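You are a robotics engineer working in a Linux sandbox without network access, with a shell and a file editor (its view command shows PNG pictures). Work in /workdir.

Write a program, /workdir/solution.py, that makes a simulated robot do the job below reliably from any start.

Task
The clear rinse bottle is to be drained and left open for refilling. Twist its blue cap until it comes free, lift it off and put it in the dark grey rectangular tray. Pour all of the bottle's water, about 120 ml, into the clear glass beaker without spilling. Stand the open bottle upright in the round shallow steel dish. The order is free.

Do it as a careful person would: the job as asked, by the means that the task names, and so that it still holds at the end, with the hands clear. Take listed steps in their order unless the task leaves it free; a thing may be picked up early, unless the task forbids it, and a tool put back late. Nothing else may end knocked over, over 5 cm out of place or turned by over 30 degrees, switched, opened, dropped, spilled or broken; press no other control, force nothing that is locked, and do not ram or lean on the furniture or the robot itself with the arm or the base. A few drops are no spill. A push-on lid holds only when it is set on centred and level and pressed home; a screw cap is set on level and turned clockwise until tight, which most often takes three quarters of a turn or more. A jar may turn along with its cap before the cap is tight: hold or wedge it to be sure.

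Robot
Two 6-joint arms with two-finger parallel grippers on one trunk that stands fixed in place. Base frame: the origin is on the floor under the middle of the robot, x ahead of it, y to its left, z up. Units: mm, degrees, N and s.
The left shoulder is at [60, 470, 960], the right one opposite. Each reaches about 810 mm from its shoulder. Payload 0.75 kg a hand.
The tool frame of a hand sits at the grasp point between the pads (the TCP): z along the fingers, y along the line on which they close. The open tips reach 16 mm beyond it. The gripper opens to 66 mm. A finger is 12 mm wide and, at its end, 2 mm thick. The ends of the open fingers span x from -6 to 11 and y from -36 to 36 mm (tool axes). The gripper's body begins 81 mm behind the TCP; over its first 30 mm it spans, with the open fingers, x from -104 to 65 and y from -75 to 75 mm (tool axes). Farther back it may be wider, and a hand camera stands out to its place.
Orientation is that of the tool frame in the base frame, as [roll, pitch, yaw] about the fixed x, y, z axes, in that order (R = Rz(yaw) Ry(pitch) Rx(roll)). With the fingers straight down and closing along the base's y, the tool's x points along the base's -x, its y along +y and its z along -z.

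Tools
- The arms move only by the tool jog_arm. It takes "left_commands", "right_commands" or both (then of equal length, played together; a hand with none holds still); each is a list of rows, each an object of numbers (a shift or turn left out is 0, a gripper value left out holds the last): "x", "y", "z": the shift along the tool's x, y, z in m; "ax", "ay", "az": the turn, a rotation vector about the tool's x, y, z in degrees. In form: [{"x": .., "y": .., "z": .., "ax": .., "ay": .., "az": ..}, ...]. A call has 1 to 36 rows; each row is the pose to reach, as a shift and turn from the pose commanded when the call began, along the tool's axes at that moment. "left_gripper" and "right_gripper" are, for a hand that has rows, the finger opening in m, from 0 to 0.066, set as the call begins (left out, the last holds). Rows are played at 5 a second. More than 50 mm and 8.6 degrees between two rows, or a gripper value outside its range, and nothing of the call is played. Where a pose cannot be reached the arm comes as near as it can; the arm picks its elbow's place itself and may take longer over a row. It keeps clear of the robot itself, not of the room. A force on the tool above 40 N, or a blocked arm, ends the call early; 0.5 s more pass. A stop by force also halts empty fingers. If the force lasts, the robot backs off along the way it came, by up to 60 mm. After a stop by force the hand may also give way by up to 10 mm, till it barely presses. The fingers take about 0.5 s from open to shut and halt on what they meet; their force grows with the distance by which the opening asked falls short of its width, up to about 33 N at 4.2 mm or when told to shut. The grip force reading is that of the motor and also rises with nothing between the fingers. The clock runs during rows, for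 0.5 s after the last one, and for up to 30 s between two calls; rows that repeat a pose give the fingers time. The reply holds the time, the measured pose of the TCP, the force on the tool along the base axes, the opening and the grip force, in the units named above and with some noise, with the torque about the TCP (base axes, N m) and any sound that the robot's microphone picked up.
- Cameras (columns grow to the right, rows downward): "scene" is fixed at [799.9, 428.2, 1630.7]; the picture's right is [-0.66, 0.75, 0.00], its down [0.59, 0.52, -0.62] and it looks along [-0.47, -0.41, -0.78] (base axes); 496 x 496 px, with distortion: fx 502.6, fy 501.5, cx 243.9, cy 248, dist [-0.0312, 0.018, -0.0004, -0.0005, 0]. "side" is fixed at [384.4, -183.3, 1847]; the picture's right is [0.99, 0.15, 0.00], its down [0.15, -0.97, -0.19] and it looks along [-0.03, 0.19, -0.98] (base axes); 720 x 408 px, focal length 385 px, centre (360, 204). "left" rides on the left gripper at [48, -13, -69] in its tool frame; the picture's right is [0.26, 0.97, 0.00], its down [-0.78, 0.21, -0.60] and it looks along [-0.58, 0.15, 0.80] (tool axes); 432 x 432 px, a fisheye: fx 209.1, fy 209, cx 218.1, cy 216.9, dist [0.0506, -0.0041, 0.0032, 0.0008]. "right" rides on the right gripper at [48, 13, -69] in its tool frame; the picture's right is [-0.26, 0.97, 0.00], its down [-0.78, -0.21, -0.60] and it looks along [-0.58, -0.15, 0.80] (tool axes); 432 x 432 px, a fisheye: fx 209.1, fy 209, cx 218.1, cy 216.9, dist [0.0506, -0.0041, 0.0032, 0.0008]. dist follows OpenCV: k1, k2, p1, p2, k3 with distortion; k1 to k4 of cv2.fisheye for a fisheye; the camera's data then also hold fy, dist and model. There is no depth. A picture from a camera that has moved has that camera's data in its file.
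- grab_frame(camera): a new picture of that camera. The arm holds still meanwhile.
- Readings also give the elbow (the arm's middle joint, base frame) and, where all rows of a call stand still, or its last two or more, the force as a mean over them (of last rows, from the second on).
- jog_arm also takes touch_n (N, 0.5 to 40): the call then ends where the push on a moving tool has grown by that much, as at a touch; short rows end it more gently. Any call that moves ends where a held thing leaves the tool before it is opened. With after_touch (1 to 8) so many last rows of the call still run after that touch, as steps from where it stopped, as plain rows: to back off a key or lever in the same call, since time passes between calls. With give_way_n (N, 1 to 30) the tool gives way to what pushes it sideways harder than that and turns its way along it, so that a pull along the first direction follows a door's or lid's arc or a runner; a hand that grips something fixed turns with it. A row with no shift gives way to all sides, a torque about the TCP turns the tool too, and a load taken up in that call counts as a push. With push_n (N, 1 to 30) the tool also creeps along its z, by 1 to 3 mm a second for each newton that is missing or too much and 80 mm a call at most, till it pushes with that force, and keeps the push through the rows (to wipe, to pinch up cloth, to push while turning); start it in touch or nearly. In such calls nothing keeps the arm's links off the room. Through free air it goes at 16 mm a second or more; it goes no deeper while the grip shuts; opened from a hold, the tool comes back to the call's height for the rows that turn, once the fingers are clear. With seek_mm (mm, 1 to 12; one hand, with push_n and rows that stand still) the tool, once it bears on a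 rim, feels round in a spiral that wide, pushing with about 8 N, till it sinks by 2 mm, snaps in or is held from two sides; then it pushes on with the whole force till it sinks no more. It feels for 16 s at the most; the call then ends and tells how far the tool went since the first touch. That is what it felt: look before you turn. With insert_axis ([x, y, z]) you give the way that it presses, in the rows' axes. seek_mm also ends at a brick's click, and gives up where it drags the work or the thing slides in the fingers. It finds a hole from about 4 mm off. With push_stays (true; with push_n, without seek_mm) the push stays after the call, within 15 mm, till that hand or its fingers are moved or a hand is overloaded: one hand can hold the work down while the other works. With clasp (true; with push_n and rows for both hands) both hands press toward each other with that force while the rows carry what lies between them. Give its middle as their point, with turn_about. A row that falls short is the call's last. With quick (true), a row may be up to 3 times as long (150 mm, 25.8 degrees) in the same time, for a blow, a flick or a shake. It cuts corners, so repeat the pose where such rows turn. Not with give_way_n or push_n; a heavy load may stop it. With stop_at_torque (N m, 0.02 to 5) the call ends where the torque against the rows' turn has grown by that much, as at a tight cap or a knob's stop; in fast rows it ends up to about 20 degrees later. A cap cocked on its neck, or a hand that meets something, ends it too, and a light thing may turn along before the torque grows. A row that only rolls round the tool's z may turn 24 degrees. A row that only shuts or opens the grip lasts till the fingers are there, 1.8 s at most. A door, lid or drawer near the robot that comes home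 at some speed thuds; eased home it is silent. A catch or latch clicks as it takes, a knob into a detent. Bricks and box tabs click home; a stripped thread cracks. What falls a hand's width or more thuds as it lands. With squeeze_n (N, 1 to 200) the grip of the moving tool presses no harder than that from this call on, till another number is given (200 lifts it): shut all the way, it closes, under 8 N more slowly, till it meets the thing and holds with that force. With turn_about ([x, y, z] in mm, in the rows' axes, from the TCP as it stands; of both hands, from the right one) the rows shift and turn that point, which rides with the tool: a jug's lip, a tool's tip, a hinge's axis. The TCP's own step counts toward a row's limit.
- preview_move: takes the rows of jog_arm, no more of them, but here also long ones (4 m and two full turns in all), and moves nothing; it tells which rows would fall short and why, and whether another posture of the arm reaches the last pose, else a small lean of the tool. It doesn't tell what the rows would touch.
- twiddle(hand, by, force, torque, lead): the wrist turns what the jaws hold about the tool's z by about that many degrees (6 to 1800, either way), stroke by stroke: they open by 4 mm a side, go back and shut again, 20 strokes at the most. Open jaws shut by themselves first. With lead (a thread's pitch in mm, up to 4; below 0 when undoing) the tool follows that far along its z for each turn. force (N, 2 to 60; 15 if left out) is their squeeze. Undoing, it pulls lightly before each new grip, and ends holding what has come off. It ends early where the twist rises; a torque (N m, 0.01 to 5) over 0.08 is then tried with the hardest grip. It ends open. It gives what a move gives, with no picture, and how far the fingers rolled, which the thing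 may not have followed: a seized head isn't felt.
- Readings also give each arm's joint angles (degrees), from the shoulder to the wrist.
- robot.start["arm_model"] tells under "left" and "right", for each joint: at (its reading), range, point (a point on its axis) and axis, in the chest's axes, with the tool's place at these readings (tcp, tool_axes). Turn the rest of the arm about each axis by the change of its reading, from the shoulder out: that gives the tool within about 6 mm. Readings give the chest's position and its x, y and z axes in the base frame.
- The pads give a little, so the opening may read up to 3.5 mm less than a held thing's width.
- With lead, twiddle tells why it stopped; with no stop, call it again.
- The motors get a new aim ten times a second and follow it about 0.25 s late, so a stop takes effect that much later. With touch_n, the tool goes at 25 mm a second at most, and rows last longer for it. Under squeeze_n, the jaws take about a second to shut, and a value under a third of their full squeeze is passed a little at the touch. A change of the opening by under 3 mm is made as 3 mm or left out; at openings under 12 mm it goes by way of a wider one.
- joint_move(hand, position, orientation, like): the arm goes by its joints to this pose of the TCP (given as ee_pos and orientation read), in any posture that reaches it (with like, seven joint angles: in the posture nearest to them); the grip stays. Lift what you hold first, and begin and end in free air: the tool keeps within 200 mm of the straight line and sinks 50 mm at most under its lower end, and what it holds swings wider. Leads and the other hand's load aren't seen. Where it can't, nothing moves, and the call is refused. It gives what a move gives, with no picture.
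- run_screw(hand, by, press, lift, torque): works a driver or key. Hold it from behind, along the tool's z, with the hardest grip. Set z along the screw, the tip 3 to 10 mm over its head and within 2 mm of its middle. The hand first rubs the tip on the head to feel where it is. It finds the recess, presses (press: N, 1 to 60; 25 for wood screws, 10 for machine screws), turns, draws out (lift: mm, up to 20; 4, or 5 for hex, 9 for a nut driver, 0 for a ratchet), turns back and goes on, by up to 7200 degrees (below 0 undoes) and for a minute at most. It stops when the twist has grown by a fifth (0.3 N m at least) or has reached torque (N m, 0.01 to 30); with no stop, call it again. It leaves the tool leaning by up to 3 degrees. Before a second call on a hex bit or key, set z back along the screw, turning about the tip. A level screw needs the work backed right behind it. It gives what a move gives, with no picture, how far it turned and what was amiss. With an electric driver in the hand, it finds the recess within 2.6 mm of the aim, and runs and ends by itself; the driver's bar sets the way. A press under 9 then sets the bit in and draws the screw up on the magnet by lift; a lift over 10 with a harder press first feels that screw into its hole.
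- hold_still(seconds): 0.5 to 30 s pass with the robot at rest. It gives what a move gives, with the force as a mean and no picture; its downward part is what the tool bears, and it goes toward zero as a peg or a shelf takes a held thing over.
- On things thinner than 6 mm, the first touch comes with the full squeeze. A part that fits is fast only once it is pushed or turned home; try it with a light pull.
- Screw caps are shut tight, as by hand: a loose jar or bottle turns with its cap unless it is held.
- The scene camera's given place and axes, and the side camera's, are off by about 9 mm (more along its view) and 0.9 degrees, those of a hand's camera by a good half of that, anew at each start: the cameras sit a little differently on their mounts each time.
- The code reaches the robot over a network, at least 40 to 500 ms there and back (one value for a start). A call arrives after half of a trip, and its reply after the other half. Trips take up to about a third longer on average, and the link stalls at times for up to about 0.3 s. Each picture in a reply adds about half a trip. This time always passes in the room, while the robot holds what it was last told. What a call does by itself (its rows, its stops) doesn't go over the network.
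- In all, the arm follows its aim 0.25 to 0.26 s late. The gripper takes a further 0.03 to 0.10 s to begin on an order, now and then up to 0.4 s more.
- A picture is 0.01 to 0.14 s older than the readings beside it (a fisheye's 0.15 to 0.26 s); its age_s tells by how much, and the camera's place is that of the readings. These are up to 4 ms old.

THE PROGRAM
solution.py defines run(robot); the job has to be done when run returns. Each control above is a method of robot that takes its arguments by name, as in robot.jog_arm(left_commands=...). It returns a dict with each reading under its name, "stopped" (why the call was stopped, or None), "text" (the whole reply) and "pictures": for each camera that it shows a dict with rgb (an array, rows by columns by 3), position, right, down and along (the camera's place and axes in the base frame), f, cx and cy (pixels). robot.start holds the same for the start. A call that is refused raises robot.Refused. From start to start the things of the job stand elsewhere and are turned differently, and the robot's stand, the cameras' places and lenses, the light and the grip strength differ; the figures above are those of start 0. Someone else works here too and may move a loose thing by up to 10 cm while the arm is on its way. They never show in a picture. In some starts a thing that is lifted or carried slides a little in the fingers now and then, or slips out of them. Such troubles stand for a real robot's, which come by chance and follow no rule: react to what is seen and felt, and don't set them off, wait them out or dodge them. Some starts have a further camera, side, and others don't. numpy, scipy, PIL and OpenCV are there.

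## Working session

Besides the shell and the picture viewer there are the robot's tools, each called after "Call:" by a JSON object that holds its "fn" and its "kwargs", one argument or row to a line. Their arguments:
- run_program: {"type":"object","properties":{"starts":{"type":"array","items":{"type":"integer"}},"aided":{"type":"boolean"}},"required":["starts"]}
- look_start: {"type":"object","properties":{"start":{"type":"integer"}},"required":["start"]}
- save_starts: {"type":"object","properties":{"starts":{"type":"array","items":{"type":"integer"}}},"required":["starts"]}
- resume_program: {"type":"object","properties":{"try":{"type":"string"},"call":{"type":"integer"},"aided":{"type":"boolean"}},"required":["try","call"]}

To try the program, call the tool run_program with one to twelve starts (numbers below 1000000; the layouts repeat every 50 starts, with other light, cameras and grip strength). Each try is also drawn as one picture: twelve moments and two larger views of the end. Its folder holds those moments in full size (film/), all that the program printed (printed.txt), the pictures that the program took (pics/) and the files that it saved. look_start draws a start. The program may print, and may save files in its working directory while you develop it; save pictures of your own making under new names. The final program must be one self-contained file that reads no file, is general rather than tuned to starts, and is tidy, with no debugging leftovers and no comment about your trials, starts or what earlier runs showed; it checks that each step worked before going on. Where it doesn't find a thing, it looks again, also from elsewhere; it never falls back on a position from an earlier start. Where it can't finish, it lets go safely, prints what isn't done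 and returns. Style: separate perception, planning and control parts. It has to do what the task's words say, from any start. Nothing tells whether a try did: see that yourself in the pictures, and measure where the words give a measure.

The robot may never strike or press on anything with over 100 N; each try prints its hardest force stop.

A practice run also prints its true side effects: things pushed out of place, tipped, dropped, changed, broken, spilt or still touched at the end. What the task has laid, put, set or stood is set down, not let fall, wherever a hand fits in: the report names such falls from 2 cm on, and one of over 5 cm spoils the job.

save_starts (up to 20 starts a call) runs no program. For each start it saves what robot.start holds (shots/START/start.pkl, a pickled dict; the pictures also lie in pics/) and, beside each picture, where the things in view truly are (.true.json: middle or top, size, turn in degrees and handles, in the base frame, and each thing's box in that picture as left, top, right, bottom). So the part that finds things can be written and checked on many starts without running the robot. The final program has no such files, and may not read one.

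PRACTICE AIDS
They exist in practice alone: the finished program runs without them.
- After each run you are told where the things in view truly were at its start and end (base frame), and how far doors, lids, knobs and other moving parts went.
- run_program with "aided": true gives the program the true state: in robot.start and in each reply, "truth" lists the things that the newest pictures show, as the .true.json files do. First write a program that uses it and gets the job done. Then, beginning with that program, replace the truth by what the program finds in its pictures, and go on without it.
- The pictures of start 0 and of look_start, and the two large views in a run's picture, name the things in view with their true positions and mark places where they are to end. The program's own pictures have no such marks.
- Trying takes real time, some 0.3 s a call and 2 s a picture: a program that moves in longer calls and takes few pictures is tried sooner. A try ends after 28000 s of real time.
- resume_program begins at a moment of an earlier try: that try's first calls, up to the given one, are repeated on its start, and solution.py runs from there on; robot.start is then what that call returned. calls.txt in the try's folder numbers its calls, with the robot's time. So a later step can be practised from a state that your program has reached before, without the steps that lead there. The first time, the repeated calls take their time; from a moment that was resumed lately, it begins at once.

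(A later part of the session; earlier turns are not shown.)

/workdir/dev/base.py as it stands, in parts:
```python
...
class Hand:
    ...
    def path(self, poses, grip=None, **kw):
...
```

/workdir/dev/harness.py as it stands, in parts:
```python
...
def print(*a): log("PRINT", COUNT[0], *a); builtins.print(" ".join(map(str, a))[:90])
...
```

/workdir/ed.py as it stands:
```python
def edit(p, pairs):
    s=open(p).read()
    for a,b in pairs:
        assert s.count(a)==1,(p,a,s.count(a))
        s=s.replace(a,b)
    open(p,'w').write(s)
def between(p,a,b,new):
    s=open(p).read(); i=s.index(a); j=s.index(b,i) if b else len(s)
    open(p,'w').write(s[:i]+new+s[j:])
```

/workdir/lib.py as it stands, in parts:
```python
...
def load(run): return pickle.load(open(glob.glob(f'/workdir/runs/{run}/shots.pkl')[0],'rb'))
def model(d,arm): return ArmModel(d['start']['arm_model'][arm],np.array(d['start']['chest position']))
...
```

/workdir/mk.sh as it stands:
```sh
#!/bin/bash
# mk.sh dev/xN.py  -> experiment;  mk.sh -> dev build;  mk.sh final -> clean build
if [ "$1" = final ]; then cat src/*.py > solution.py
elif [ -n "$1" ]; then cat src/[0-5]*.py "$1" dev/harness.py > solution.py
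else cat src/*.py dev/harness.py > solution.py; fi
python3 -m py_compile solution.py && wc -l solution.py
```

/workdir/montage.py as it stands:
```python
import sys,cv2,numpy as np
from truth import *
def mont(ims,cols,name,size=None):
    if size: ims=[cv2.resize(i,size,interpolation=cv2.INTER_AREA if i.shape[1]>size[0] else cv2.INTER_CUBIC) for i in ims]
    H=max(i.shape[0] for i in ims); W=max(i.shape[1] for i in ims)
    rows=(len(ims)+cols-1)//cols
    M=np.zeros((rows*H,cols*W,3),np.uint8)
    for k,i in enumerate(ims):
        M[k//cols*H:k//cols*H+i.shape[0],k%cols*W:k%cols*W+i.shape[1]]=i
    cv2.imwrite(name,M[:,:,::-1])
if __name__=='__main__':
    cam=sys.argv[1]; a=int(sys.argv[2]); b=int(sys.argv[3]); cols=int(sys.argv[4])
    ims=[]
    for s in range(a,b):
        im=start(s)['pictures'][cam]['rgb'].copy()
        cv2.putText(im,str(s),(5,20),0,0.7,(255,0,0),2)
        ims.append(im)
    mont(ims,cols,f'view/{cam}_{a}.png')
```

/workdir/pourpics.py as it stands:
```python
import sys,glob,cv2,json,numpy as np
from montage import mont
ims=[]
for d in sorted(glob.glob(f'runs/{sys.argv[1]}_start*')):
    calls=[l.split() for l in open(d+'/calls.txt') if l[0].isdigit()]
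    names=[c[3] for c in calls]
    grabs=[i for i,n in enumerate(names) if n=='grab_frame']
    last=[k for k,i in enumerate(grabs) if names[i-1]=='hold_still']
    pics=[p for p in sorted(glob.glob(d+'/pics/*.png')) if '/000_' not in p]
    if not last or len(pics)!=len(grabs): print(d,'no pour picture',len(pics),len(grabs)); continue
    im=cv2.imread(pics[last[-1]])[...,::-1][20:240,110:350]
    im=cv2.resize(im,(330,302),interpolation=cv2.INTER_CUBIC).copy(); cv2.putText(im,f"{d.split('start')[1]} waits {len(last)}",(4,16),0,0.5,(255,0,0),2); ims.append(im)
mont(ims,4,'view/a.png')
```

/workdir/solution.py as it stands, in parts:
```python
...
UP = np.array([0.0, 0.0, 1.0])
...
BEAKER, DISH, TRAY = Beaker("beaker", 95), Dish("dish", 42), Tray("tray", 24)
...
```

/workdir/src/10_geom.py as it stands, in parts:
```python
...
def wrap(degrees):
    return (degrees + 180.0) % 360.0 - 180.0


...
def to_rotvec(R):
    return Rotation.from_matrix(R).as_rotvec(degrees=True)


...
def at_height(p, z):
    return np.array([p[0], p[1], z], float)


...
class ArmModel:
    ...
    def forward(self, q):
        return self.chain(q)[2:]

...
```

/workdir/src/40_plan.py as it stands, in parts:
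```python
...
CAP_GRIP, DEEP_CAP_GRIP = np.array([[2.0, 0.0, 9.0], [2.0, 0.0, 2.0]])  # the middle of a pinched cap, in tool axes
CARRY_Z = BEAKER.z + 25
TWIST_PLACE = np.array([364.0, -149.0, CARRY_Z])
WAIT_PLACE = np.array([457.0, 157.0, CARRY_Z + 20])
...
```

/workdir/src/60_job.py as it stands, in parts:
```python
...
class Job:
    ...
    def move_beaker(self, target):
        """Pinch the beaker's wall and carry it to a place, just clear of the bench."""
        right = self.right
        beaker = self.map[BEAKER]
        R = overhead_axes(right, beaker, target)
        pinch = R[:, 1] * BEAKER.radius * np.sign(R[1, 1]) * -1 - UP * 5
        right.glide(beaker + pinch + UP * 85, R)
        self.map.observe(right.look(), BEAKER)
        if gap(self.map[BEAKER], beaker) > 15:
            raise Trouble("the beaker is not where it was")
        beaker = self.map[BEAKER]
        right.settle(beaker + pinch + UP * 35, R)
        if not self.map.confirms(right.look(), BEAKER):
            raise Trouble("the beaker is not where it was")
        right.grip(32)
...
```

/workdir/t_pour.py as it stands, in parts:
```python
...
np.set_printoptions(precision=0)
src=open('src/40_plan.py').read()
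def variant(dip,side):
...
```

View /workdir/view/a.png

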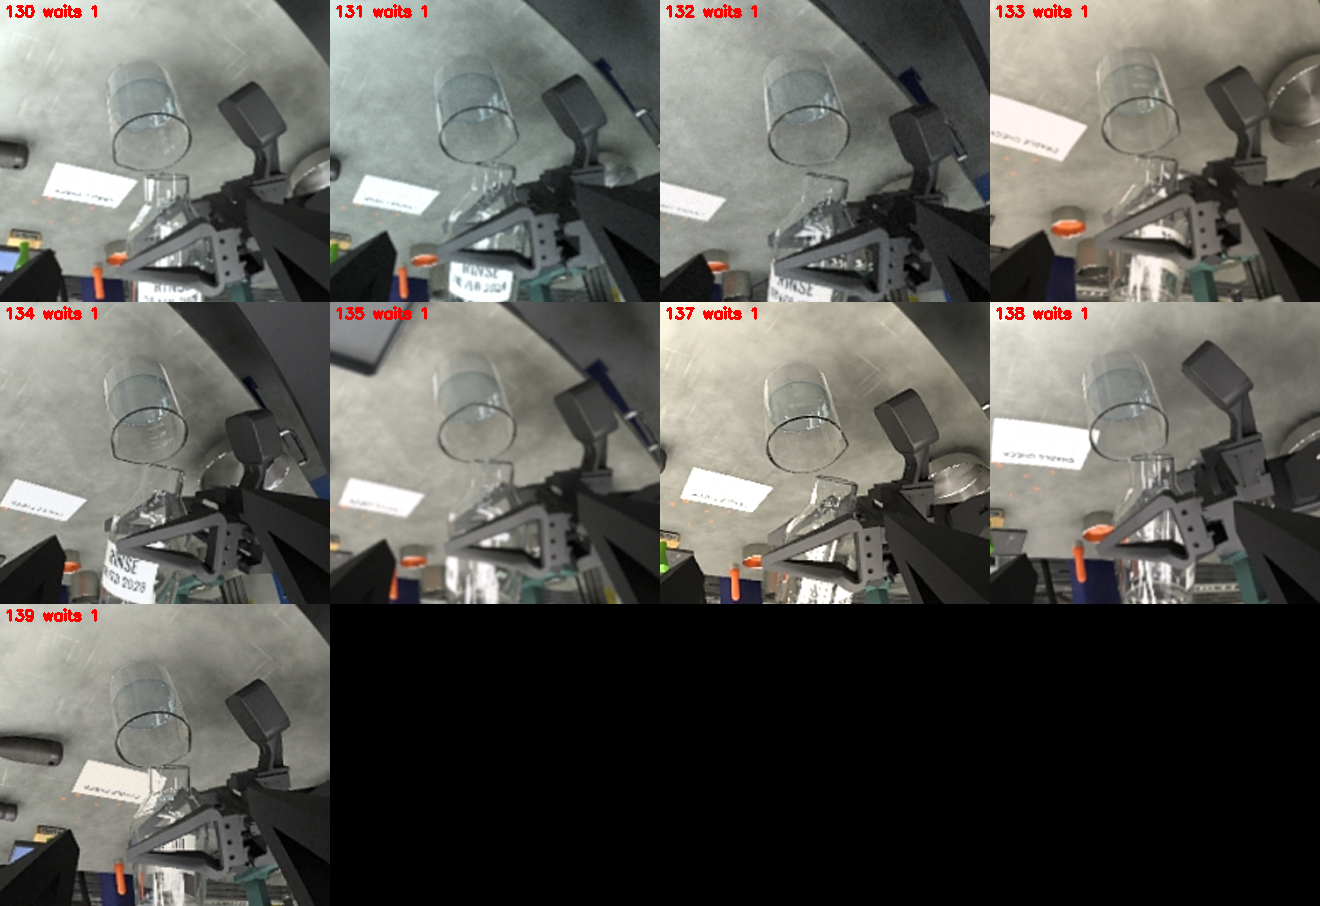

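Call:
{"fn": "run_program", "kwargs": {
  "starts": [186,100,101,102,103,104,105,106,107,108,109,110],
  "aided": false
}}

```text
start 186: the program ran to its end; ended at 323 s after 126 calls; force stops 0; side effects: none; picture: runs/035_start186/film.png
truly, at the start (base frame, mm): lab bottle middle [370.0, 123.0, 848.0], turned -103.0 degrees; cap middle [370.0, 123.0, 909.0], turned -103.0 degrees; cap tray top [513.0, -279.0, 784.0], turned -91.0 degrees; lab beaker middle [421.0, -1.0, 827.0], turned 90.0 degrees; nut dish top [453.0, 459.0, 794.0], turned -52.0 degrees; steel parts dish middle [453.0, 459.0, 801.0], turned -52.0 degrees; felt wiping block middle [640.0, 290.0, 789.0], turned -80.0 degrees; cap tray middle [513.0, -279.0, 792.0], turned -91.0 degrees
truly, at the end (base frame, mm): lab bottle middle [460.0, 458.0, 862.0], turned -53.0 degrees; cap middle [516.0, -279.0, 797.0], turned -118.0 degrees; cap tray top [513.0, -279.0, 784.0], turned -91.0 degrees; lab beaker middle [421.0, -1.0, 827.0], turned 90.0 degrees; nut dish top [453.0, 459.0, 794.0], turned -52.0 degrees; steel parts dish middle [453.0, 459.0, 801.0], turned -52.0 degrees; suspension bush middle [650.0, 475.0, 800.0], turned -90.0 degrees; suspension bush middle [650.0, 410.0, 800.0], turned -90.0 degrees; cap tray middle [513.0, -279.0, 792.0], turned -91.0 degrees; suspension bush middle [650.0, 540.0, 800.0], turned -90.0 degrees; felt wiping block middle [640.0, 290.0, 789.0], turned -80.0 degrees; left bench drawer middle [479.0, 400.0, 673.0], slid to 0.0 (shut 0.0, open 340.0); nut driver middle [630.0, -200.0, 795.0], turned -82.0 degrees; scan button middle [660.0, -495.0, 819.0], slid to -0.0 (shut 0.0, open 3.0); press lever middle [822.0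, 655.0, 1139.0], turned to -0.0 degrees (shut 0.0, open 110.0); barcode scanner middle [660.0, -469.0, 798.0], turned -90.0 degrees
truly, parts that move: scan button slides from 0 (shut) to 3 (open) mm: -0 at the start, -0 to -0 on the way, -0 at the end; right bench drawer slides from 0 (shut) to 340 (open) mm: 0 at the start, 0 to 0 on the way, 0 at the end; left bench drawer slides from 0 (shut) to 340 (open) mm: 0 at the start, 0 to 0 on the way, 0 at the end; parts scale tare button slides from 0 (shut) to 2 (open) mm: -0 at the start, -0 to -0 on the way, -0 at the end; press ram slides from 0 (shut) to 58 (open) mm: -0 at the start, -0 to -0 on the way, -0 at the end; press lever turns from 0 (shut) to 110 (open) degrees: -0 at the start, -0 to -0 on the way, -0 at the end
Done: the cap is in the tray, the water in the beaker and the open bottle in the dish.

start 100: the program ran to its end; ended at 469 s after 188 calls; force stops 0; side effects: none; picture: runs/035_start100/film.png
truly, at the start (base frame, mm): lab bottle middle [565.0, 152.0, 848.0], turned 143.0 degrees; cap middle [565.0, 152.0, 909.0], turned 143.0 degrees; cap tray top [406.0, -272.0, 784.0], turned 56.0 degrees; lab beaker middle [488.0, -69.0, 827.0], turned 88.0 degrees; nut dish top [442.0, 316.0, 794.0], turned -30.0 degrees; steel parts dish middle [442.0, 316.0, 801.0], turned -30.0 degrees; cap tray middle [406.0, -272.0, 792.0], turned 56.0 degrees
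truly, at the end (base frame, mm): lab bottle middle [444.0, 311.0, 862.0], turned 149.0 degrees; cap middle [408.0, -271.0, 797.0], turned 110.0 degrees; cap tray top [406.0, -272.0, 784.0], turned 56.0 degrees; lab beaker middle [488.0, -69.0, 827.0], turned 88.0 degrees; nut dish top [442.0, 316.0, 794.0], turned -30.0 degrees; steel parts dish middle [442.0, 316.0, 801.0], turned -30.0 degrees; cap tray middle [406.0, -272.0, 792.0], turned 56.0 degrees; felt wiping block middle [640.0, 290.0, 789.0], turned -80.0 degrees; suspension bush middle [650.0, 410.0, 800.0], turned -90.0 degrees; suspension bush middle [650.0, 475.0, 800.0], turned -90.0 degrees; left bench drawer middle [479.0, 400.0, 673.0], slid to 0.0 (shut 0.0, open 340.0); suspension bush middle [650.0, 540.0, 800.0], turned -90.0 degrees; nut driver middle [630.0, -200.0, 795.0], turned -82.0 degrees; scan button middle [660.0, -495.0, 819.0], slid to -0.0 (shut 0.0, open 3.0); barcode scanner middle [660.0, -470.0, 798.0], turned -90.0 degrees
truly, parts that move: scan button slides from 0 (shut) to 3 (open) mm: -0 at the start, -0 to -0 on the way, -0 at the end; right bench drawer slides from 0 (shut) to 340 (open) mm: 0 at the start, 0 to 0 on the way, 0 at the end; left bench drawer slides from 0 (shut) to 340 (open) mm: 0 at the start, 0 to 0 on the way, 0 at the end; parts scale tare button slides from 0 (shut) to 2 (open) mm: -0 at the start, -0 to -0 on the way, -0 at the end
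take_bottle: the left arm was stopped in row 8 (left hand): the held thing left the tool
take_bottle: the left arm was stopped in row 11 (left hand): the held thing left the tool
Done: the cap is in the tray, the water in the beaker and the open bottle in the dish.

start 101: the program ran to its end; ended at 277 s after 121 calls; force stops 0; side effects: none; picture: runs/035_start101/film.png
truly, at the start (base frame, mm): lab bottle middle [358.0, 122.0, 848.0], turned 95.0 degrees; cap middle [358.0, 122.0, 909.0], turned 95.0 degrees; cap tray top [366.0, -388.0, 784.0], turned 93.0 degrees; lab beaker middle [380.0, -57.0, 827.0], turned -54.0 degrees; nut dish top [397.0, 331.0, 794.0], turned -176.0 degrees; steel parts dish middle [397.0, 331.0, 801.0], turned -176.0 degrees; index card middle [610.0, -30.0, 781.0], turned -87.0 degrees; cap tray middle [366.0, -388.0, 792.0], turned 93.0 degrees
truly, at the end (base frame, mm): lab bottle middle [402.0, 327.0, 862.0], turned 92.0 degrees; cap middle [367.0, -387.0, 797.0], turned 68.0 degrees; cap tray top [366.0, -388.0, 784.0], turned 93.0 degrees; lab beaker middle [380.0, -57.0, 827.0], turned -54.0 degrees; nut dish top [397.0, 331.0, 794.0], turned -176.0 degrees; steel parts dish middle [397.0, 331.0, 801.0], turned -176.0 degrees; cap tray middle [366.0, -388.0, 792.0], turned 93.0 degrees; suspension bush middle [600.0, 360.0, 800.0], turned -90.0 degrees; suspension bush middle [600.0, 425.0, 800.0], turned -90.0 degrees; felt wiping block middle [590.0, 240.0, 789.0], turned -80.0 degrees; suspension bush middle [600.0, 490.0, 800.0], turned -90.0 degrees; nut driver middle [580.0, -250.0, 795.0], turned -82.0 degrees; left bench drawer middle [429.0, 350.0, 673.0], slid to 0.0 (shut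 0.0, open 340.0); scan button middle [610.0, -545.0, 819.0], slid to -0.0 (shut 0.0, open 3.0); barcode scanner middle [610.0, -519.0, 798.0], turned -90.0 degrees; torch middle [710.0, -250.0, 802.0], turned -96.0 degrees
truly, parts that move: scan button slides from 0 (shut) to 3 (open) mm: -0 at the start, -0 to -0 on the way, -0 at the end; right bench drawer slides from 0 (shut) to 340 (open) mm: 0 at the start, 0 to 0 on the way, 0 at the end; left bench drawer slides from 0 (shut) to 340 (open) mm: 0 at the start, 0 to 0 on the way, 0 at the end
Done: the cap is in the tray, the water in the beaker and the open bottle in the dish.

start 102: the program ran to its end; ended at 284 s after 119 calls; force stops 0; side effects: none; picture: runs/035_start102/film.png
truly, at the start (base frame, mm): lab bottle middle [476.0, 5.0, 848.0], turned 1.0 degrees; cap middle [476.0, 5.0, 909.0], turned 1.0 degrees; cap tray top [470.0, -357.0, 784.0], turned 87.0 degrees; lab beaker middle [436.0, -105.0, 827.0], turned 91.0 degrees; nut dish top [402.0, 303.0, 794.0], turned 16.0 degrees; steel parts dish middle [402.0, 303.0, 801.0], turned 16.0 degrees; cap tray middle [470.0, -357.0, 792.0], turned 87.0 degrees
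truly, at the end (base frame, mm): lab bottle middle [408.0, 298.0, 862.0], turned 23.0 degrees; cap middle [472.0, -357.0, 797.0], turned -21.0 degrees; cap tray top [470.0, -357.0, 784.0], turned 87.0 degrees; lab beaker middle [436.0, -105.0, 827.0], turned 91.0 degrees; nut dish top [402.0, 303.0, 794.0], turned 16.0 degrees; steel parts dish middle [402.0, 303.0, 801.0], turned 16.0 degrees; cap tray middle [470.0, -357.0, 792.0], turned 87.0 degrees; suspension bush middle [650.0, 360.0, 800.0], turned -90.0 degrees; felt wiping block middle [640.0, 240.0, 789.0], turned -80.0 degrees; suspension bush middle [650.0, 425.0, 800.0], turned -90.0 degrees; nut driver middle [630.0, -250.0, 795.0], turned -82.0 degrees; left bench drawer middle [479.0, 350.0, 673.0], slid to 0.0 (shut 0.0, open 340.0); suspension bush middle [650.0, 490.0, 800.0], turned -90.0 degrees; scan button middle [660.0, -545.0, 819.0], slid to -0.0 (shut 0.0, open 3.0); right bench drawer middle [479.0, -250.0, 673.0], slid to 0.0 (shut 0.0, open 340.0); barcode scanner middle [660.0, -520.0, 798.0], turned -90.0 degrees
truly, parts that move: scan button slides from 0 (shut) to 3 (open) mm: -0 at the start, -0 to -0 on the way, -0 at the end; right bench drawer slides from 0 (shut) to 340 (open) mm: 0 at the start, 0 to 0 on the way, 0 at the end; left bench drawer slides from 0 (shut) to 340 (open) mm: 0 at the start, 0 to 0 on the way, 0 at the end
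Done: the cap is in the tray, the water in the beaker and the open bottle in the dish.

start 103: the program ran to its end; ended at 374 s after 154 calls; force stops 0; side effects: none; picture: runs/035_start103/film.png
truly, at the start (base frame, mm): lab bottle middle [415.0, 86.0, 848.0], turned -10.0 degrees; cap middle [415.0, 86.0, 909.0], turned -10.0 degrees; cap tray top [381.0, -330.0, 784.0], turned -78.0 degrees; lab beaker middle [509.0, -79.0, 827.0], turned -174.0 degrees; nut dish top [340.0, 291.0, 794.0], turned 173.0 degrees; steel parts dish middle [340.0, 291.0, 801.0], turned 173.0 degrees; cap tray middle [381.0, -330.0, 792.0], turned -78.0 degrees; felt wiping block middle [590.0, 240.0, 789.0], turned -80.0 degrees; suspension bush middle [600.0, 360.0, 800.0], turned -90.0 degrees; index card middle [610.0, -30.0, 781.0], turned -87.0 degrees
truly, at the end (base frame, mm): lab bottle middle [343.0, 283.0, 862.0], turned -34.0 degrees; cap middle [384.0, -328.0, 797.0], turned -23.0 degrees; cap tray top [381.0, -330.0, 784.0], turned -78.0 degrees; lab beaker middle [494.0, -54.0, 827.0], turned -176.0 degrees; nut dish top [340.0, 291.0, 794.0], turned 173.0 degrees; steel parts dish middle [340.0, 291.0, 801.0], turned 173.0 degrees; cap tray middle [381.0, -330.0, 792.0], turned -78.0 degrees; nut driver middle [580.0, -250.0, 795.0], turned -82.0 degrees; felt wiping block middle [590.0, 240.0, 789.0], turned -80.0 degrees; suspension bush middle [600.0, 360.0, 800.0], turned -90.0 degrees; suspension bush middle [600.0, 425.0, 800.0], turned -90.0 degrees; left bench drawer middle [429.0, 350.0, 673.0], slid to 0.0 (shut 0.0, open 340.0); scan button middle [610.0, -545.0, 819.0], slid to -0.0 (shut 0.0, open 3.0); barcode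 scanner middle [610.0, -519.0, 798.0], turned -90.0 degrees; suspension bush middle [600.0, 490.0, 800.0], turned -90.0 degrees; torch middle [710.0, -250.0, 802.0], turned -96.0 degrees
truly, parts that move: scan button slides from 0 (shut) to 3 (open) mm: -0 at the start, -0 to -0 on the way, -0 at the end; right bench drawer slides from 0 (shut) to 340 (open) mm: 0 at the start, 0 to 0 on the way, 0 at the end; left bench drawer slides from 0 (shut) to 340 (open) mm: 0 at the start, 0 to 0 on the way, 0 at the end
Done: the cap is in the tray, the water in the beaker and the open bottle in the dish.

start 104: the program ran to its end; ended at 393 s after 172 calls; force stops 0; side effects: none; picture: runs/035_start104/film.png
truly, at the start (base frame, mm): lab bottle middle [446.0, 65.0, 848.0], turned 158.0 degrees; cap middle [446.0, 65.0, 909.0], turned 158.0 degrees; cap tray top [405.0, -329.0, 784.0], turned 95.0 degrees; lab beaker middle [385.0, -79.0, 827.0], turned -37.0 degrees; nut dish top [468.0, 234.0, 794.0], turned -102.0 degrees; steel parts dish middle [468.0, 234.0, 801.0], turned -102.0 degrees; cap tray middle [405.0, -329.0, 792.0], turned 95.0 degrees; felt wiping block middle [640.0, 190.0, 789.0], turned -80.0 degrees
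truly, at the end (base frame, mm): lab bottle middle [468.0, 231.0, 862.0], turned 170.0 degrees; cap middle [409.0, -329.0, 797.0], turned 128.0 degrees; cap tray top [405.0, -329.0, 784.0], turned 95.0 degrees; lab beaker middle [385.0, -79.0, 827.0], turned -37.0 degrees; nut dish top [468.0, 234.0, 794.0], turned -101.0 degrees; steel parts dish middle [468.0, 234.0, 801.0], turned -101.0 degrees; cap tray middle [405.0, -329.0, 792.0], turned 95.0 degrees; suspension bush middle [650.0, 310.0, 800.0], turned -90.0 degrees; felt wiping block middle [640.0, 190.0, 789.0], turned -80.0 degrees; suspension bush middle [650.0, 375.0, 800.0], turned -90.0 degrees; nut driver middle [630.0, -300.0, 795.0], turned -82.0 degrees; suspension bush middle [650.0, 440.0, 800.0], turned -90.0 degrees; left bench drawer middle [479.0, 300.0, 673.0], slid to 0.0 (shut 0.0, open 340.0); right bench drawer middle [479.0, -300.0, 673.0], slid to 0.0 (shut 0.0, open 340.0)
truly, parts that move: right bench drawer slides from 0 (shut) to 340 (open) mm: 0 at the start, 0 to 0 on the way, 0 at the end; left bench drawer slides from 0 (shut) to 340 (open) mm: 0 at the start, 0 to 0 on the way, 0 at the end; scan button slides from 0 (shut) to 3 (open) mm: -0 at the start, -0 to -0 on the way, -0 at the end
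unscrew: the bottle has slid too deep into the hand
Done: the cap is in the tray, the water in the beaker and the open bottle in the dish.

start 105: the program ran to its end; ended at 428 s after 203 calls; force stops 0; side effects: none; picture: runs/035_start105/film.png
truly, at the start (base frame, mm): lab bottle middle [374.0, -30.0, 848.0], turned 144.0 degrees; cap middle [374.0, -30.0, 909.0], turned 144.0 degrees; cap tray top [327.0, -394.0, 784.0], turned 84.0 degrees; lab beaker middle [429.0, -159.0, 827.0], turned 46.0 degrees; nut dish top [463.0, 280.0, 794.0], turned -2.0 degrees; steel parts dish middle [463.0, 280.0, 801.0], turned -2.0 degrees; cap tray middle [327.0, -394.0, 792.0], turned 84.0 degrees; felt wiping block middle [590.0, 190.0, 789.0], turned -80.0 degrees
truly, at the end (base frame, mm): lab bottle middle [465.0, 284.0, 862.0], turned 177.0 degrees; cap middle [326.0, -392.0, 797.0], turned 132.0 degrees; cap tray top [327.0, -394.0, 784.0], turned 84.0 degrees; lab beaker middle [430.0, -157.0, 827.0], turned 62.0 degrees; nut dish top [463.0, 280.0, 794.0], turned -2.0 degrees; steel parts dish middle [463.0, 280.0, 801.0], turned -2.0 degrees; cap tray middle [327.0, -394.0, 792.0], turned 84.0 degrees; nut driver middle [580.0, -300.0, 795.0], turned -82.0 degrees; suspension bush middle [600.0, 310.0, 800.0], turned -90.0 degrees; suspension bush middle [600.0, 375.0, 800.0], turned -90.0 degrees; felt wiping block middle [590.0, 190.0, 789.0], turned -80.0 degrees; suspension bush middle [600.0, 440.0, 800.0], turned -90.0 degrees; right bench drawer middle [429.0, -300.0, 673.0], slid to 0.0 (shut 0.0, open 340.0); torch middle [710.0, -300.0, 802.0], turned -96.0 degrees; left bench drawer middle [429.0, 300.0,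 673.0], slid to 0.0 (shut 0.0, open 340.0); scan button middle [610.0, -595.0, 819.0], slid to -0.0 (shut 0.0, open 3.0)
truly, parts that move: right bench drawer slides from 0 (shut) to 340 (open) mm: 0 at the start, 0 to 0 on the way, 0 at the end; scan button slides from 0 (shut) to 3 (open) mm: -0 at the start, -0 to -0 on the way, -0 at the end; left bench drawer slides from 0 (shut) to 340 (open) mm: 0 at the start, 0 to 0 on the way, 0 at the end; press lever turns from 0 (shut) to 110 (open) degrees: -0 at the start, -0 to -0 on the way, -0 at the end
take_bottle: the left arm was stopped in row 6 (left hand): the held thing left the tool
Done: the cap is in the tray, the water in the beaker and the open bottle in the dish.

start 106: the program ran to its end; ended at 336 s after 150 calls; force stops 0; side effects: none; picture: runs/035_start106/film.png
truly, at the start (base frame, mm): lab bottle middle [482.0, 15.0, 848.0], turned 168.0 degrees; cap middle [482.0, 15.0, 909.0], turned 168.0 degrees; cap tray top [388.0, -373.0, 784.0], turned -139.0 degrees; lab beaker middle [448.0, -103.0, 827.0], turned 67.0 degrees; nut dish top [361.0, 244.0, 794.0], turned 117.0 degrees; steel parts dish middle [361.0, 244.0, 801.0], turned 117.0 degrees; cap tray middle [388.0, -373.0, 792.0], turned -139.0 degrees; nut driver middle [580.0, -250.0, 795.0], turned -82.0 degrees; right bench drawer middle [429.0, -250.0, 673.0], slid to 0.0 (shut 0.0, open 340.0)
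truly, at the end (base frame, mm): lab bottle middle [357.0, 244.0, 862.0], turned 163.0 degrees; cap middle [389.0, -373.0, 797.0], turned 144.0 degrees; cap tray top [388.0, -373.0, 784.0], turned -139.0 degrees; lab beaker middle [438.0, -90.0, 827.0], turned 75.0 degrees; nut dish top [361.0, 244.0, 794.0], turned 117.0 degrees; steel parts dish middle [361.0, 244.0, 801.0], turned 117.0 degrees; cap tray middle [388.0, -373.0, 792.0], turned -139.0 degrees; felt wiping block middle [590.0, 240.0, 789.0], turned -80.0 degrees; nut driver middle [580.0, -250.0, 795.0], turned -82.0 degrees; suspension bush middle [600.0, 360.0, 800.0], turned -90.0 degrees; suspension bush middle [600.0, 425.0, 800.0], turned -90.0 degrees; left bench drawer middle [429.0, 350.0, 673.0], slid to 0.0 (shut 0.0, open 340.0); scan button middle [610.0, -545.0, 819.0], slid to -0.0 (shut 0.0, open 3.0); barcode scanner middle [610.0, -520.0, 798.0], turned -90.0 degrees; suspension bush middle [600.0, 490.0, 800.0], turned -90.0 degrees; torch middle [710.0, -250.0, 802.0], turned -96.0 degrees
truly, parts that move: right bench drawer slides from 0 (shut) to 340 (open) mm: 0 at the start, 0 to 0 on the way, 0 at the end; scan button slides from 0 (shut) to 3 (open) mm: -0 at the start, -0 to -0 on the way, -0 at the end; left bench drawer slides from 0 (shut) to 340 (open) mm: 0 at the start, 0 to 0 on the way, 0 at the end; parts scale tare button slides from 0 (shut) to 2 (open) mm: -0 at the start, -0 to -0 on the way, -0 at the end
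Done: the cap is in the tray, the water in the beaker and the open bottle in the dish.

start 107: the program ran to its end; ended at 328 s after 151 calls; force stops 0; side effects: none; picture: runs/035_start107/film.png
truly, at the start (base frame, mm): lab bottle middle [500.0, 105.0, 848.0], turned -46.0 degrees; cap middle [500.0, 105.0, 909.0], turned -46.0 degrees; cap tray top [416.0, -256.0, 784.0], turned 96.0 degrees; lab beaker middle [334.0, -55.0, 827.0], turned -27.0 degrees; nut dish top [409.0, 295.0, 794.0], turned 58.0 degrees; steel parts dish middle [409.0, 295.0, 801.0], turned 58.0 degrees; cap tray middle [416.0, -256.0, 792.0], turned 96.0 degrees
truly, at the end (base frame, mm): lab bottle middle [416.0, 299.0, 862.0], turned -35.0 degrees; cap middle [416.0, -260.0, 797.0], turned -65.0 degrees; cap tray top [416.0, -256.0, 784.0], turned 96.0 degrees; lab beaker middle [334.0, -55.0, 827.0], turned -27.0 degrees; nut dish top [409.0, 295.0, 794.0], turned 58.0 degrees; steel parts dish middle [409.0, 295.0, 801.0], turned 58.0 degrees; cap tray middle [416.0, -256.0, 792.0], turned 96.0 degrees; suspension bush middle [600.0, 360.0, 800.0], turned -90.0 degrees; felt wiping block middle [590.0, 240.0, 789.0], turned -80.0 degrees; suspension bush middle [600.0, 425.0, 800.0], turned -90.0 degrees; nut driver middle [580.0, -250.0, 795.0], turned -82.0 degrees; suspension bush middle [600.0, 490.0, 800.0], turned -90.0 degrees; left bench drawer middle [429.0, 350.0, 673.0], slid to 0.0 (shut 0.0, open 340.0); scan button middle [610.0, -545.0, 819.0], slid to -0.0 (shut 0.0, open 3.0); barcode scanner middle [610.0, -520.0, 798.0], turned -90.0 degrees; parts scale tare button middle [744.0, 355.0, 799.0], slid to -0.0 (shut 0.0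, open 2.0)
truly, parts that move: scan button slides from 0 (shut) to 3 (open) mm: -0 at the start, -0 to -0 on the way, -0 at the end; right bench drawer slides from 0 (shut) to 340 (open) mm: 0 at the start, 0 to 0 on the way, 0 at the end; left bench drawer slides from 0 (shut) to 340 (open) mm: 0 at the start, 0 to 0 on the way, 0 at the end; parts scale tare button slides from 0 (shut) to 2 (open) mm: -0 at the start, -0 to -0 on the way, -0 at the end
take_bottle: the left arm was stopped in row 6 (left hand): the held thing left the tool
Done: the cap is in the tray, the water in the beaker and the open bottle in the dish.

start 108: the program ran to its end; ended at 415 s after 168 calls; force stops 0; side effects: none; picture: runs/035_start108/film.png
truly, at the start (base frame, mm): lab bottle middle [505.0, 18.0, 848.0], turned 37.0 degrees; cap middle [505.0, 18.0, 909.0], turned 37.0 degrees; cap tray top [471.0, -419.0, 784.0], turned 66.0 degrees; lab beaker middle [471.0, -213.0, 827.0], turned -109.0 degrees; nut dish top [403.0, 192.0, 794.0], turned -166.0 degrees; emergency stop button middle [714.0, 825.0, 1060.0], slid to 0.0 (shut 0.0, open 8.0); reset button middle [732.0, 810.0, 1150.0], slid to -0.0 (shut 0.0, open 4.0); cap tray middle [471.0, -419.0, 792.0], turned 66.0 degrees; call switch middle [729.0, 880.0, 975.0], turned to 0.0 degrees (shut 0.0, open 90.0); mains switch middle [728.0, 935.0, 1060.0], turned to 90.0 degrees (shut 0.0, open 90.0)
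truly, at the end (base frame, mm): lab bottle middle [408.0, 190.0, 862.0], turned 44.0 degrees; cap middle [471.0, -419.0, 797.0], turned 2.0 degrees; cap tray top [471.0, -419.0, 784.0], turned 66.0 degrees; lab beaker middle [468.0, -216.0, 827.0], turned -94.0 degrees; nut dish top [403.0, 192.0, 794.0], turned -166.0 degrees; steel parts dish middle [403.0, 192.0, 801.0], turned -166.0 degrees; cap tray middle [471.0, -419.0, 792.0], turned 66.0 degrees; nut driver middle [630.0, -300.0, 795.0], turned -82.0 degrees; suspension bush middle [650.0, 310.0, 800.0], turned -90.0 degrees; suspension bush middle [650.0, 375.0, 800.0], turned -90.0 degrees; felt wiping block middle [640.0, 190.0, 789.0], turned -80.0 degrees; suspension bush middle [650.0, 440.0, 800.0], turned -90.0 degrees; right bench drawer middle [479.0, -300.0, 673.0], slid to 0.0 (shut 0.0, open 340.0); left bench drawer middle [479.0, 300.0, 673.0], slid to 0.0 (shut 0.0, open 340.0)
truly, parts that move: emergency stop button slides from 0 (shut) to 8 (open) mm: 0 at the start, 0 to 0 on the way, 0 at the end; reset button slides from 0 (shut) to 4 (open) mm: -0 at the start, -0 to -0 on the way, -0 at the end; call switch turns from 0 (shut) to 90 (open) degrees: 0 at the start, 0 to 0 on the way, 0 at the end; mains switch turns from 0 (shut) to 90 (open) degrees: 90 at the start, 90 to 90 on the way, 90 at the end; right bench drawer slides from 0 (shut) to 340 (open) mm: 0 at the start, 0 to 0 on the way, 0 at the end; left bench drawer slides from 0 (shut) to 340 (open) mm: 0 at the start, 0 to 0 on the way, 0 at the end; scan button slides from 0 (shut) to 3 (open) mm: -0 at the start, -0 to -0 on the way, -0 at the end
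Done: the cap is in the tray, the water in the beaker and the open bottle in the dish.

start 109: the program ran to its end; ended at 304 s after 131 calls; force stops 0; side effects: none; picture: runs/035_start109/film.png
truly, at the start (base frame, mm): lab bottle middle [426.0, 74.0, 848.0], turned 90.0 degrees; cap middle [426.0, 74.0, 909.0], turned 90.0 degrees; cap tray top [336.0, -326.0, 784.0], turned -83.0 degrees; lab beaker middle [376.0, -67.0, 827.0], turned -94.0 degrees; nut dish top [383.0, 431.0, 794.0], turned 155.0 degrees; steel parts dish middle [383.0, 431.0, 801.0], turned 155.0 degrees; felt wiping block middle [590.0, 290.0, 789.0], turned -80.0 degrees; cap tray middle [336.0, -326.0, 792.0], turned -83.0 degrees; suspension bush middle [600.0, 410.0, 800.0], turned -90.0 degrees; index card middle [610.0, 20.0, 781.0], turned -87.0 degrees; nut driver middle [580.0, -200.0, 795.0], turned -82.0 degrees
truly, at the end (base frame, mm): lab bottle middle [384.0, 423.0, 862.0], turned 90.0 degrees; cap middle [336.0, -323.0, 797.0], turned 74.0 degrees; cap tray top [336.0, -326.0, 784.0], turned -83.0 degrees; lab beaker middle [376.0, -67.0, 827.0], turned -94.0 degrees; nut dish top [383.0, 431.0, 794.0], turned 155.0 degrees; steel parts dish middle [383.0, 431.0, 801.0], turned 155.0 degrees; cap tray middle [336.0, -326.0, 792.0], turned -83.0 degrees; suspension bush middle [600.0, 410.0, 800.0], turned -90.0 degrees; suspension bush middle [600.0, 475.0, 800.0], turned -90.0 degrees; suspension bush middle [600.0, 540.0, 800.0], turned -90.0 degrees; felt wiping block middle [590.0, 290.0, 789.0], turned -80.0 degrees; nut driver middle [580.0, -200.0, 795.0], turned -82.0 degrees; left bench drawer middle [429.0, 400.0, 673.0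], slid to 0.0 (shut 0.0, open 340.0); scan button middle [610.0, -495.0, 819.0], slid to -0.0 (shut 0.0, open 3.0); barcode scanner middle [610.0, -469.0, 798.0], turned -90.0 degrees; parts scale tare button middle [744.0, 405.0, 799.0], slid to -0.0 (shut 0.0, open 2.0)
truly, parts that move: scan button slides from 0 (shut) to 3 (open) mm: -0 at the start, -0 to -0 on the way, -0 at the end; right bench drawer slides from 0 (shut) to 340 (open) mm: 0 at the start, 0 to 0 on the way, 0 at the end; left bench drawer slides from 0 (shut) to 340 (open) mm: 0 at the start, 0 to 0 on the way, 0 at the end; parts scale tare button slides from 0 (shut) to 2 (open) mm: -0 at the start, -0 to -0 on the way, -0 at the end
Done: the cap is in the tray, the water in the beaker and the open bottle in the dish.

start 110: the program ran to its end; ended at 440 s after 200 calls; force stops 0; side effects: none; picture: runs/035_start110/film.png
truly, at the start (base frame, mm): lab bottle middle [413.0, 32.0, 848.0], turned -138.0 degrees; cap middle [413.0, 32.0, 909.0], turned -138.0 degrees; cap tray top [485.0, -351.0, 784.0], turned -89.0 degrees; lab beaker middle [420.0, -172.0, 827.0], turned -70.0 degrees; nut dish top [405.0, 231.0, 794.0], turned 165.0 degrees; steel parts dish middle [405.0, 231.0, 801.0], turned 165.0 degrees; cap tray middle [485.0, -351.0, 792.0], turned -89.0 degrees
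truly, at the end (base frame, mm): lab bottle middle [408.0, 226.0, 862.0], turned -117.0 degrees; cap middle [487.0, -353.0, 797.0], turned -159.0 degrees; cap tray top [485.0, -351.0, 784.0], turned -89.0 degrees; lab beaker middle [506.0, -148.0, 827.0], turned -60.0 degrees; nut dish top [405.0, 231.0, 794.0], turned 165.0 degrees; steel parts dish middle [405.0, 231.0, 801.0], turned 165.0 degrees; cap tray middle [485.0, -351.0, 792.0], turned -89.0 degrees; nut driver middle [630.0, -250.0, 795.0], turned -82.0 degrees; suspension bush middle [650.0, 360.0, 800.0], turned -90.0 degrees; felt wiping block middle [640.0, 240.0, 789.0], turned -80.0 degrees; suspension bush middle [650.0, 425.0, 800.0], turned -90.0 degrees; right bench drawer middle [479.0, -250.0, 673.0], slid to 0.0 (shut 0.0, open 340.0); suspension bush middle [650.0, 490.0, 800.0], turned -90.0 degrees; scan button middle [660.0, -545.0, 819.0], slid to -0.0 (shut 0.0, open 3.0); left bench drawer middle [479.0, 350.0, 673.0], slid to 0.0 (shut 0.0, open 340.0); barcode scanner middle [660.0, -519.0, 798.0], turned -90.0 degrees
truly, parts that move: right bench drawer slides from 0 (shut) to 340 (open) mm: 0 at the start, 0 to 0 on the way, 0 at the end; scan button slides from 0 (shut) to 3 (open) mm: -0 at the start, -0 to -0 on the way, -0 at the end; left bench drawer slides from 0 (shut) to 340 (open) mm: 0 at the start, 0 to 0 on the way, 0 at the end
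pour: the beaker is not where it was
Done: the cap is in the tray, the water in the beaker and the open bottle in the dish.
```

```bash
cd /workdir && export OMP_NUM_THREADS=1 && cat > t_yaw.py <<'EOF'
from lib import *
for f in sorted(glob.glob('runs/0[23]*_*/shots.pkl')):
    d=pickle.load(open(f,'rb')); C=d.get('calls',[]); m=model(d,'right')
    for i,c in enumerate(C):
        w=c['read']['right_width']
        if c['step']=='move_beaker' and w<12 and C[i-1]['read']['right_width']>20 and 'lab beaker' in c['truth']:
            j=i
            while j<len(C)-1 and C[j]['read']['right_width']<12: j+=1
            y=lambda k:C[k]['truth']['lab beaker']['yaw']; b=lambda k:np.array(C[k]['truth']['lab beaker']['centre'])
            s=[s for s in d['shots'] if s['n']<c['n'] and s['cam']=='right'][-1]
            p,R=m.forward(np.array(c['read']['right_joint angles'])+s['errors'][:7]); R2=m.forward(np.array(C[j-1]['read']['right_joint angles'])+s['errors'][:7])[1]
            print(f[5:16],'dip %.0f'%np.degrees(np.arcsin(-R[2,2])),'yaw',[round(wrap(y(k)-y(i-2))) for k in (i-1,i,i+1,i+2,j-1,j,j+1)],'tilt',[C[k]['truth']['lab beaker']['tilt'] for k in (i,i+2)],'shift at grip',(b(i)-b(i-2))@R,'rim in tool',(at_height(b(i),875)-p)@R,'hand yaw %.1f'%to_rotvec(R2@R.T)[2])
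EOF
python3 t_yaw.py | sed 's/  */ /g'; python3 pourpics.py 035
```

```text
022_start11 dip 90 yaw [0, 0, 0, 0, 0, 0, 0] tilt [0, 0] shift at grip [0. 0. 0.] rim in tool [-87.7 92.3 -5.5] hand yaw 0.1
022_start11 dip 90 yaw [0, 4, 4, 4, 4, 4, 4] tilt [0, 1] shift at grip [ 2.9 -2.7 -1. ] rim in tool [-6.5 36.5 -3.5] hand yaw 0.1
022_start11 dip 90 yaw [0, 3, 3, 3, 4, 4, 4] tilt [0, 2] shift at grip [ 1.5 -1.3 -0. ] rim in tool [-6.9 35.7 -5.5] hand yaw 0.1
022_start23 dip 90 yaw [0, 5, 4, 5, 4, 4, 4] tilt [1, 1] shift at grip [ 3.4 -1.2 -1. ] rim in tool [ 7.8 33.8 -1.1] hand yaw -0.2
022_start23 dip 90 yaw [0, 4, 4, 4, 4, 4, 4] tilt [0, 1] shift at grip [ 2.1 -2.1 -1. ] rim in tool [ 5.7 34.2 -6.1] hand yaw -0.2
022_start8/ dip 90 yaw [0, 5, 5, 5, 5, 5, 5] tilt [0, 0] shift at grip [ 3.8 -2.4 -1. ] rim in tool [ 1.7 36.7 -6.3] hand yaw 0.0
022_start8/ dip 90 yaw [0, 5, 5, 5, 5, 5, 5] tilt [0, 1] shift at grip [ 2.7 -1.6 -1. ] rim in tool [-3.2 36.6 -5.9] hand yaw -0.2
023_start17 dip 65 yaw [0, 6, 6, 6, 5, 5, 5] tilt [2, 2] shift at grip [ 1. -0.8 -2.7] rim in tool [-2.4 28.9 -6.1] hand yaw 0.2
023_start8/ dip 90 yaw [0, 6, 6, 6, 6, 6, 6] tilt [0, 1] shift at grip [ 3.8 -2.4 -1. ] rim in tool [-0.8 36.1 -5.3] hand yaw 0.0
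023_start8/ dip 90 yaw [0, 11, 11, 11, 10, 11, 11] tilt [3, 2] shift at grip [ 7.8 -0.6 -2. ] rim in tool [ 4.2 38.3 -4.7] hand yaw 0.2
024_start14 dip 90 yaw [0, 6, 6, 6, 7, 7, 7] tilt [0, 1] shift at grip [ 2.8 -1.5 -1. ] rim in tool [13.7 35.2 -4.9] hand yaw 0.1
024_start18 dip 90 yaw [0, 5, 5, 5, 5, 5, 5] tilt [1, 1] shift at grip [ 2.8 -0.2 -1. ] rim in tool [-1.3 34.7 -4.1] hand yaw 0.1
024_start29 dip 70 yaw [0, 5, 6, 6, 5, 5, 5] tilt [1, 1] shift at grip [ 2.3 -0.2 -1.9] rim in tool [ 1.1 33.6 -5.5] hand yaw -0.1
027_start21 dip 80 yaw [0, 11, 11, 11, 11, 11, 11] tilt [1, 2] shift at grip [ 5.5 1.2 -2. ] rim in tool [ 1.6 31.8 -9. ] hand yaw -0.0
028_start21 dip 80 yaw [0, 2, 6, 6, 6, 6, 6] tilt [0, 2] shift at grip [ 1.3 1.4 -1.2] rim in tool [-0.3 32.3 -8.1] hand yaw -0.2
030_start88 dip 70 yaw [0, 7, 7, 7, 7, 5, 5] tilt [2, 2] shift at grip [ 3.5 -1.7 -2.4] rim in tool [-12.5 13.8 -1.7] hand yaw -0.0
030_start89 dip 85 yaw [0, 4, 4, 4, 4, 4, 4] tilt [0, 0] shift at grip [ 2.7 -1.5 -1.2] rim in tool [ 5.7 31.8 -5.1] hand yaw -0.2
031_start21 dip 85 yaw [0, 14, 14, 14, 13, 11, 11] tilt [3, 3] shift at grip [ 9. -0.4 -2.8] rim in tool [ 7.2 27.7 -6.8] hand yaw -0.5
031_start21 dip 85 yaw [0, 14, 13, 13, 13, 13, 13] tilt [0, 2] shift at grip [ 7.7 -0.7 -1.7] rim in tool [ 4.8 27.9 -6. ] hand yaw -0.2
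```

View /workdir/view/a.png

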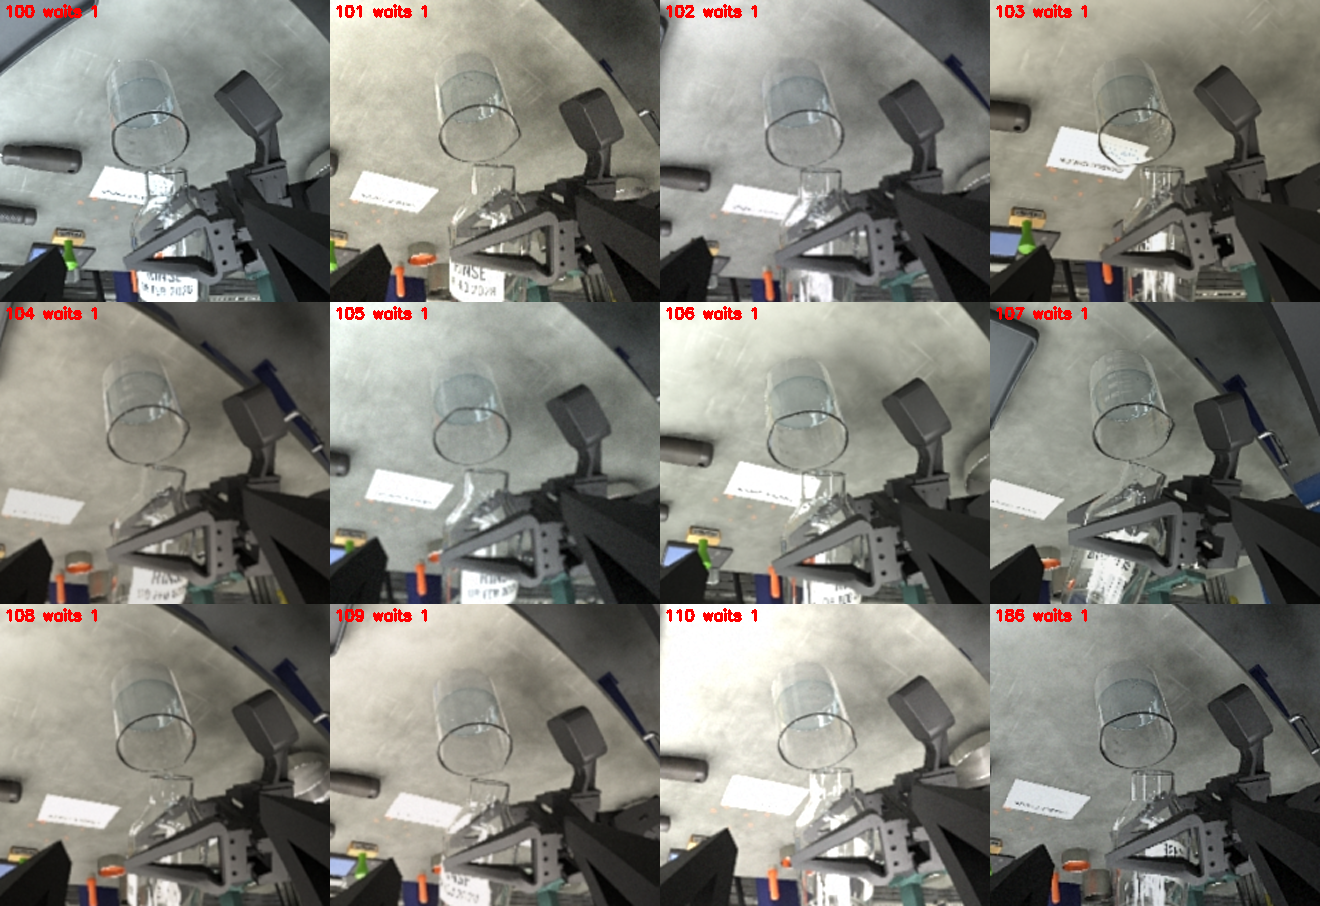

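```bash
cd /workdir && cp solution.py old/final_v2.py && cat > /tmp/e.py <<'EOF'
import sys; sys.path.insert(0, '/workdir')
from ed import edit
edit('src/60_job.py', [
("        pinch = R[:, 1] * BEAKER.radius * np.sign(R[1, 1]) * -1 - UP * 5\n",
 "        pinch = -R @ [PAD_MIDDLE, BEAKER.radius * np.sign(R[1, 1]), 0] - UP * 5\n"),
])
edit('src/40_plan.py', [
("CARRY_Z = BEAKER.z + 25\n", "PAD_MIDDLE = 3.5  # along the tool's x; a round wall that is pinched beside it swings about\nCARRY_Z = BEAKER.z + 25\n"),
])
EOF
python3 /tmp/e.py && export OMP_NUM_THREADS=1 && (python3 mock.py $(seq 0 24) > /tmp/m1.txt 2>&1 & python3 mock.py $(seq 25 49) > /tmp/m2.txt 2>&1; wait); cat /tmp/m1.txt /tmp/m2.txt | cut -c1-160 | tail; ./mk.sh final; md5sum solution.py
```

```text
1734 solution.py
28c60799ab1278fc04f269ba206baa14  solution.py
```

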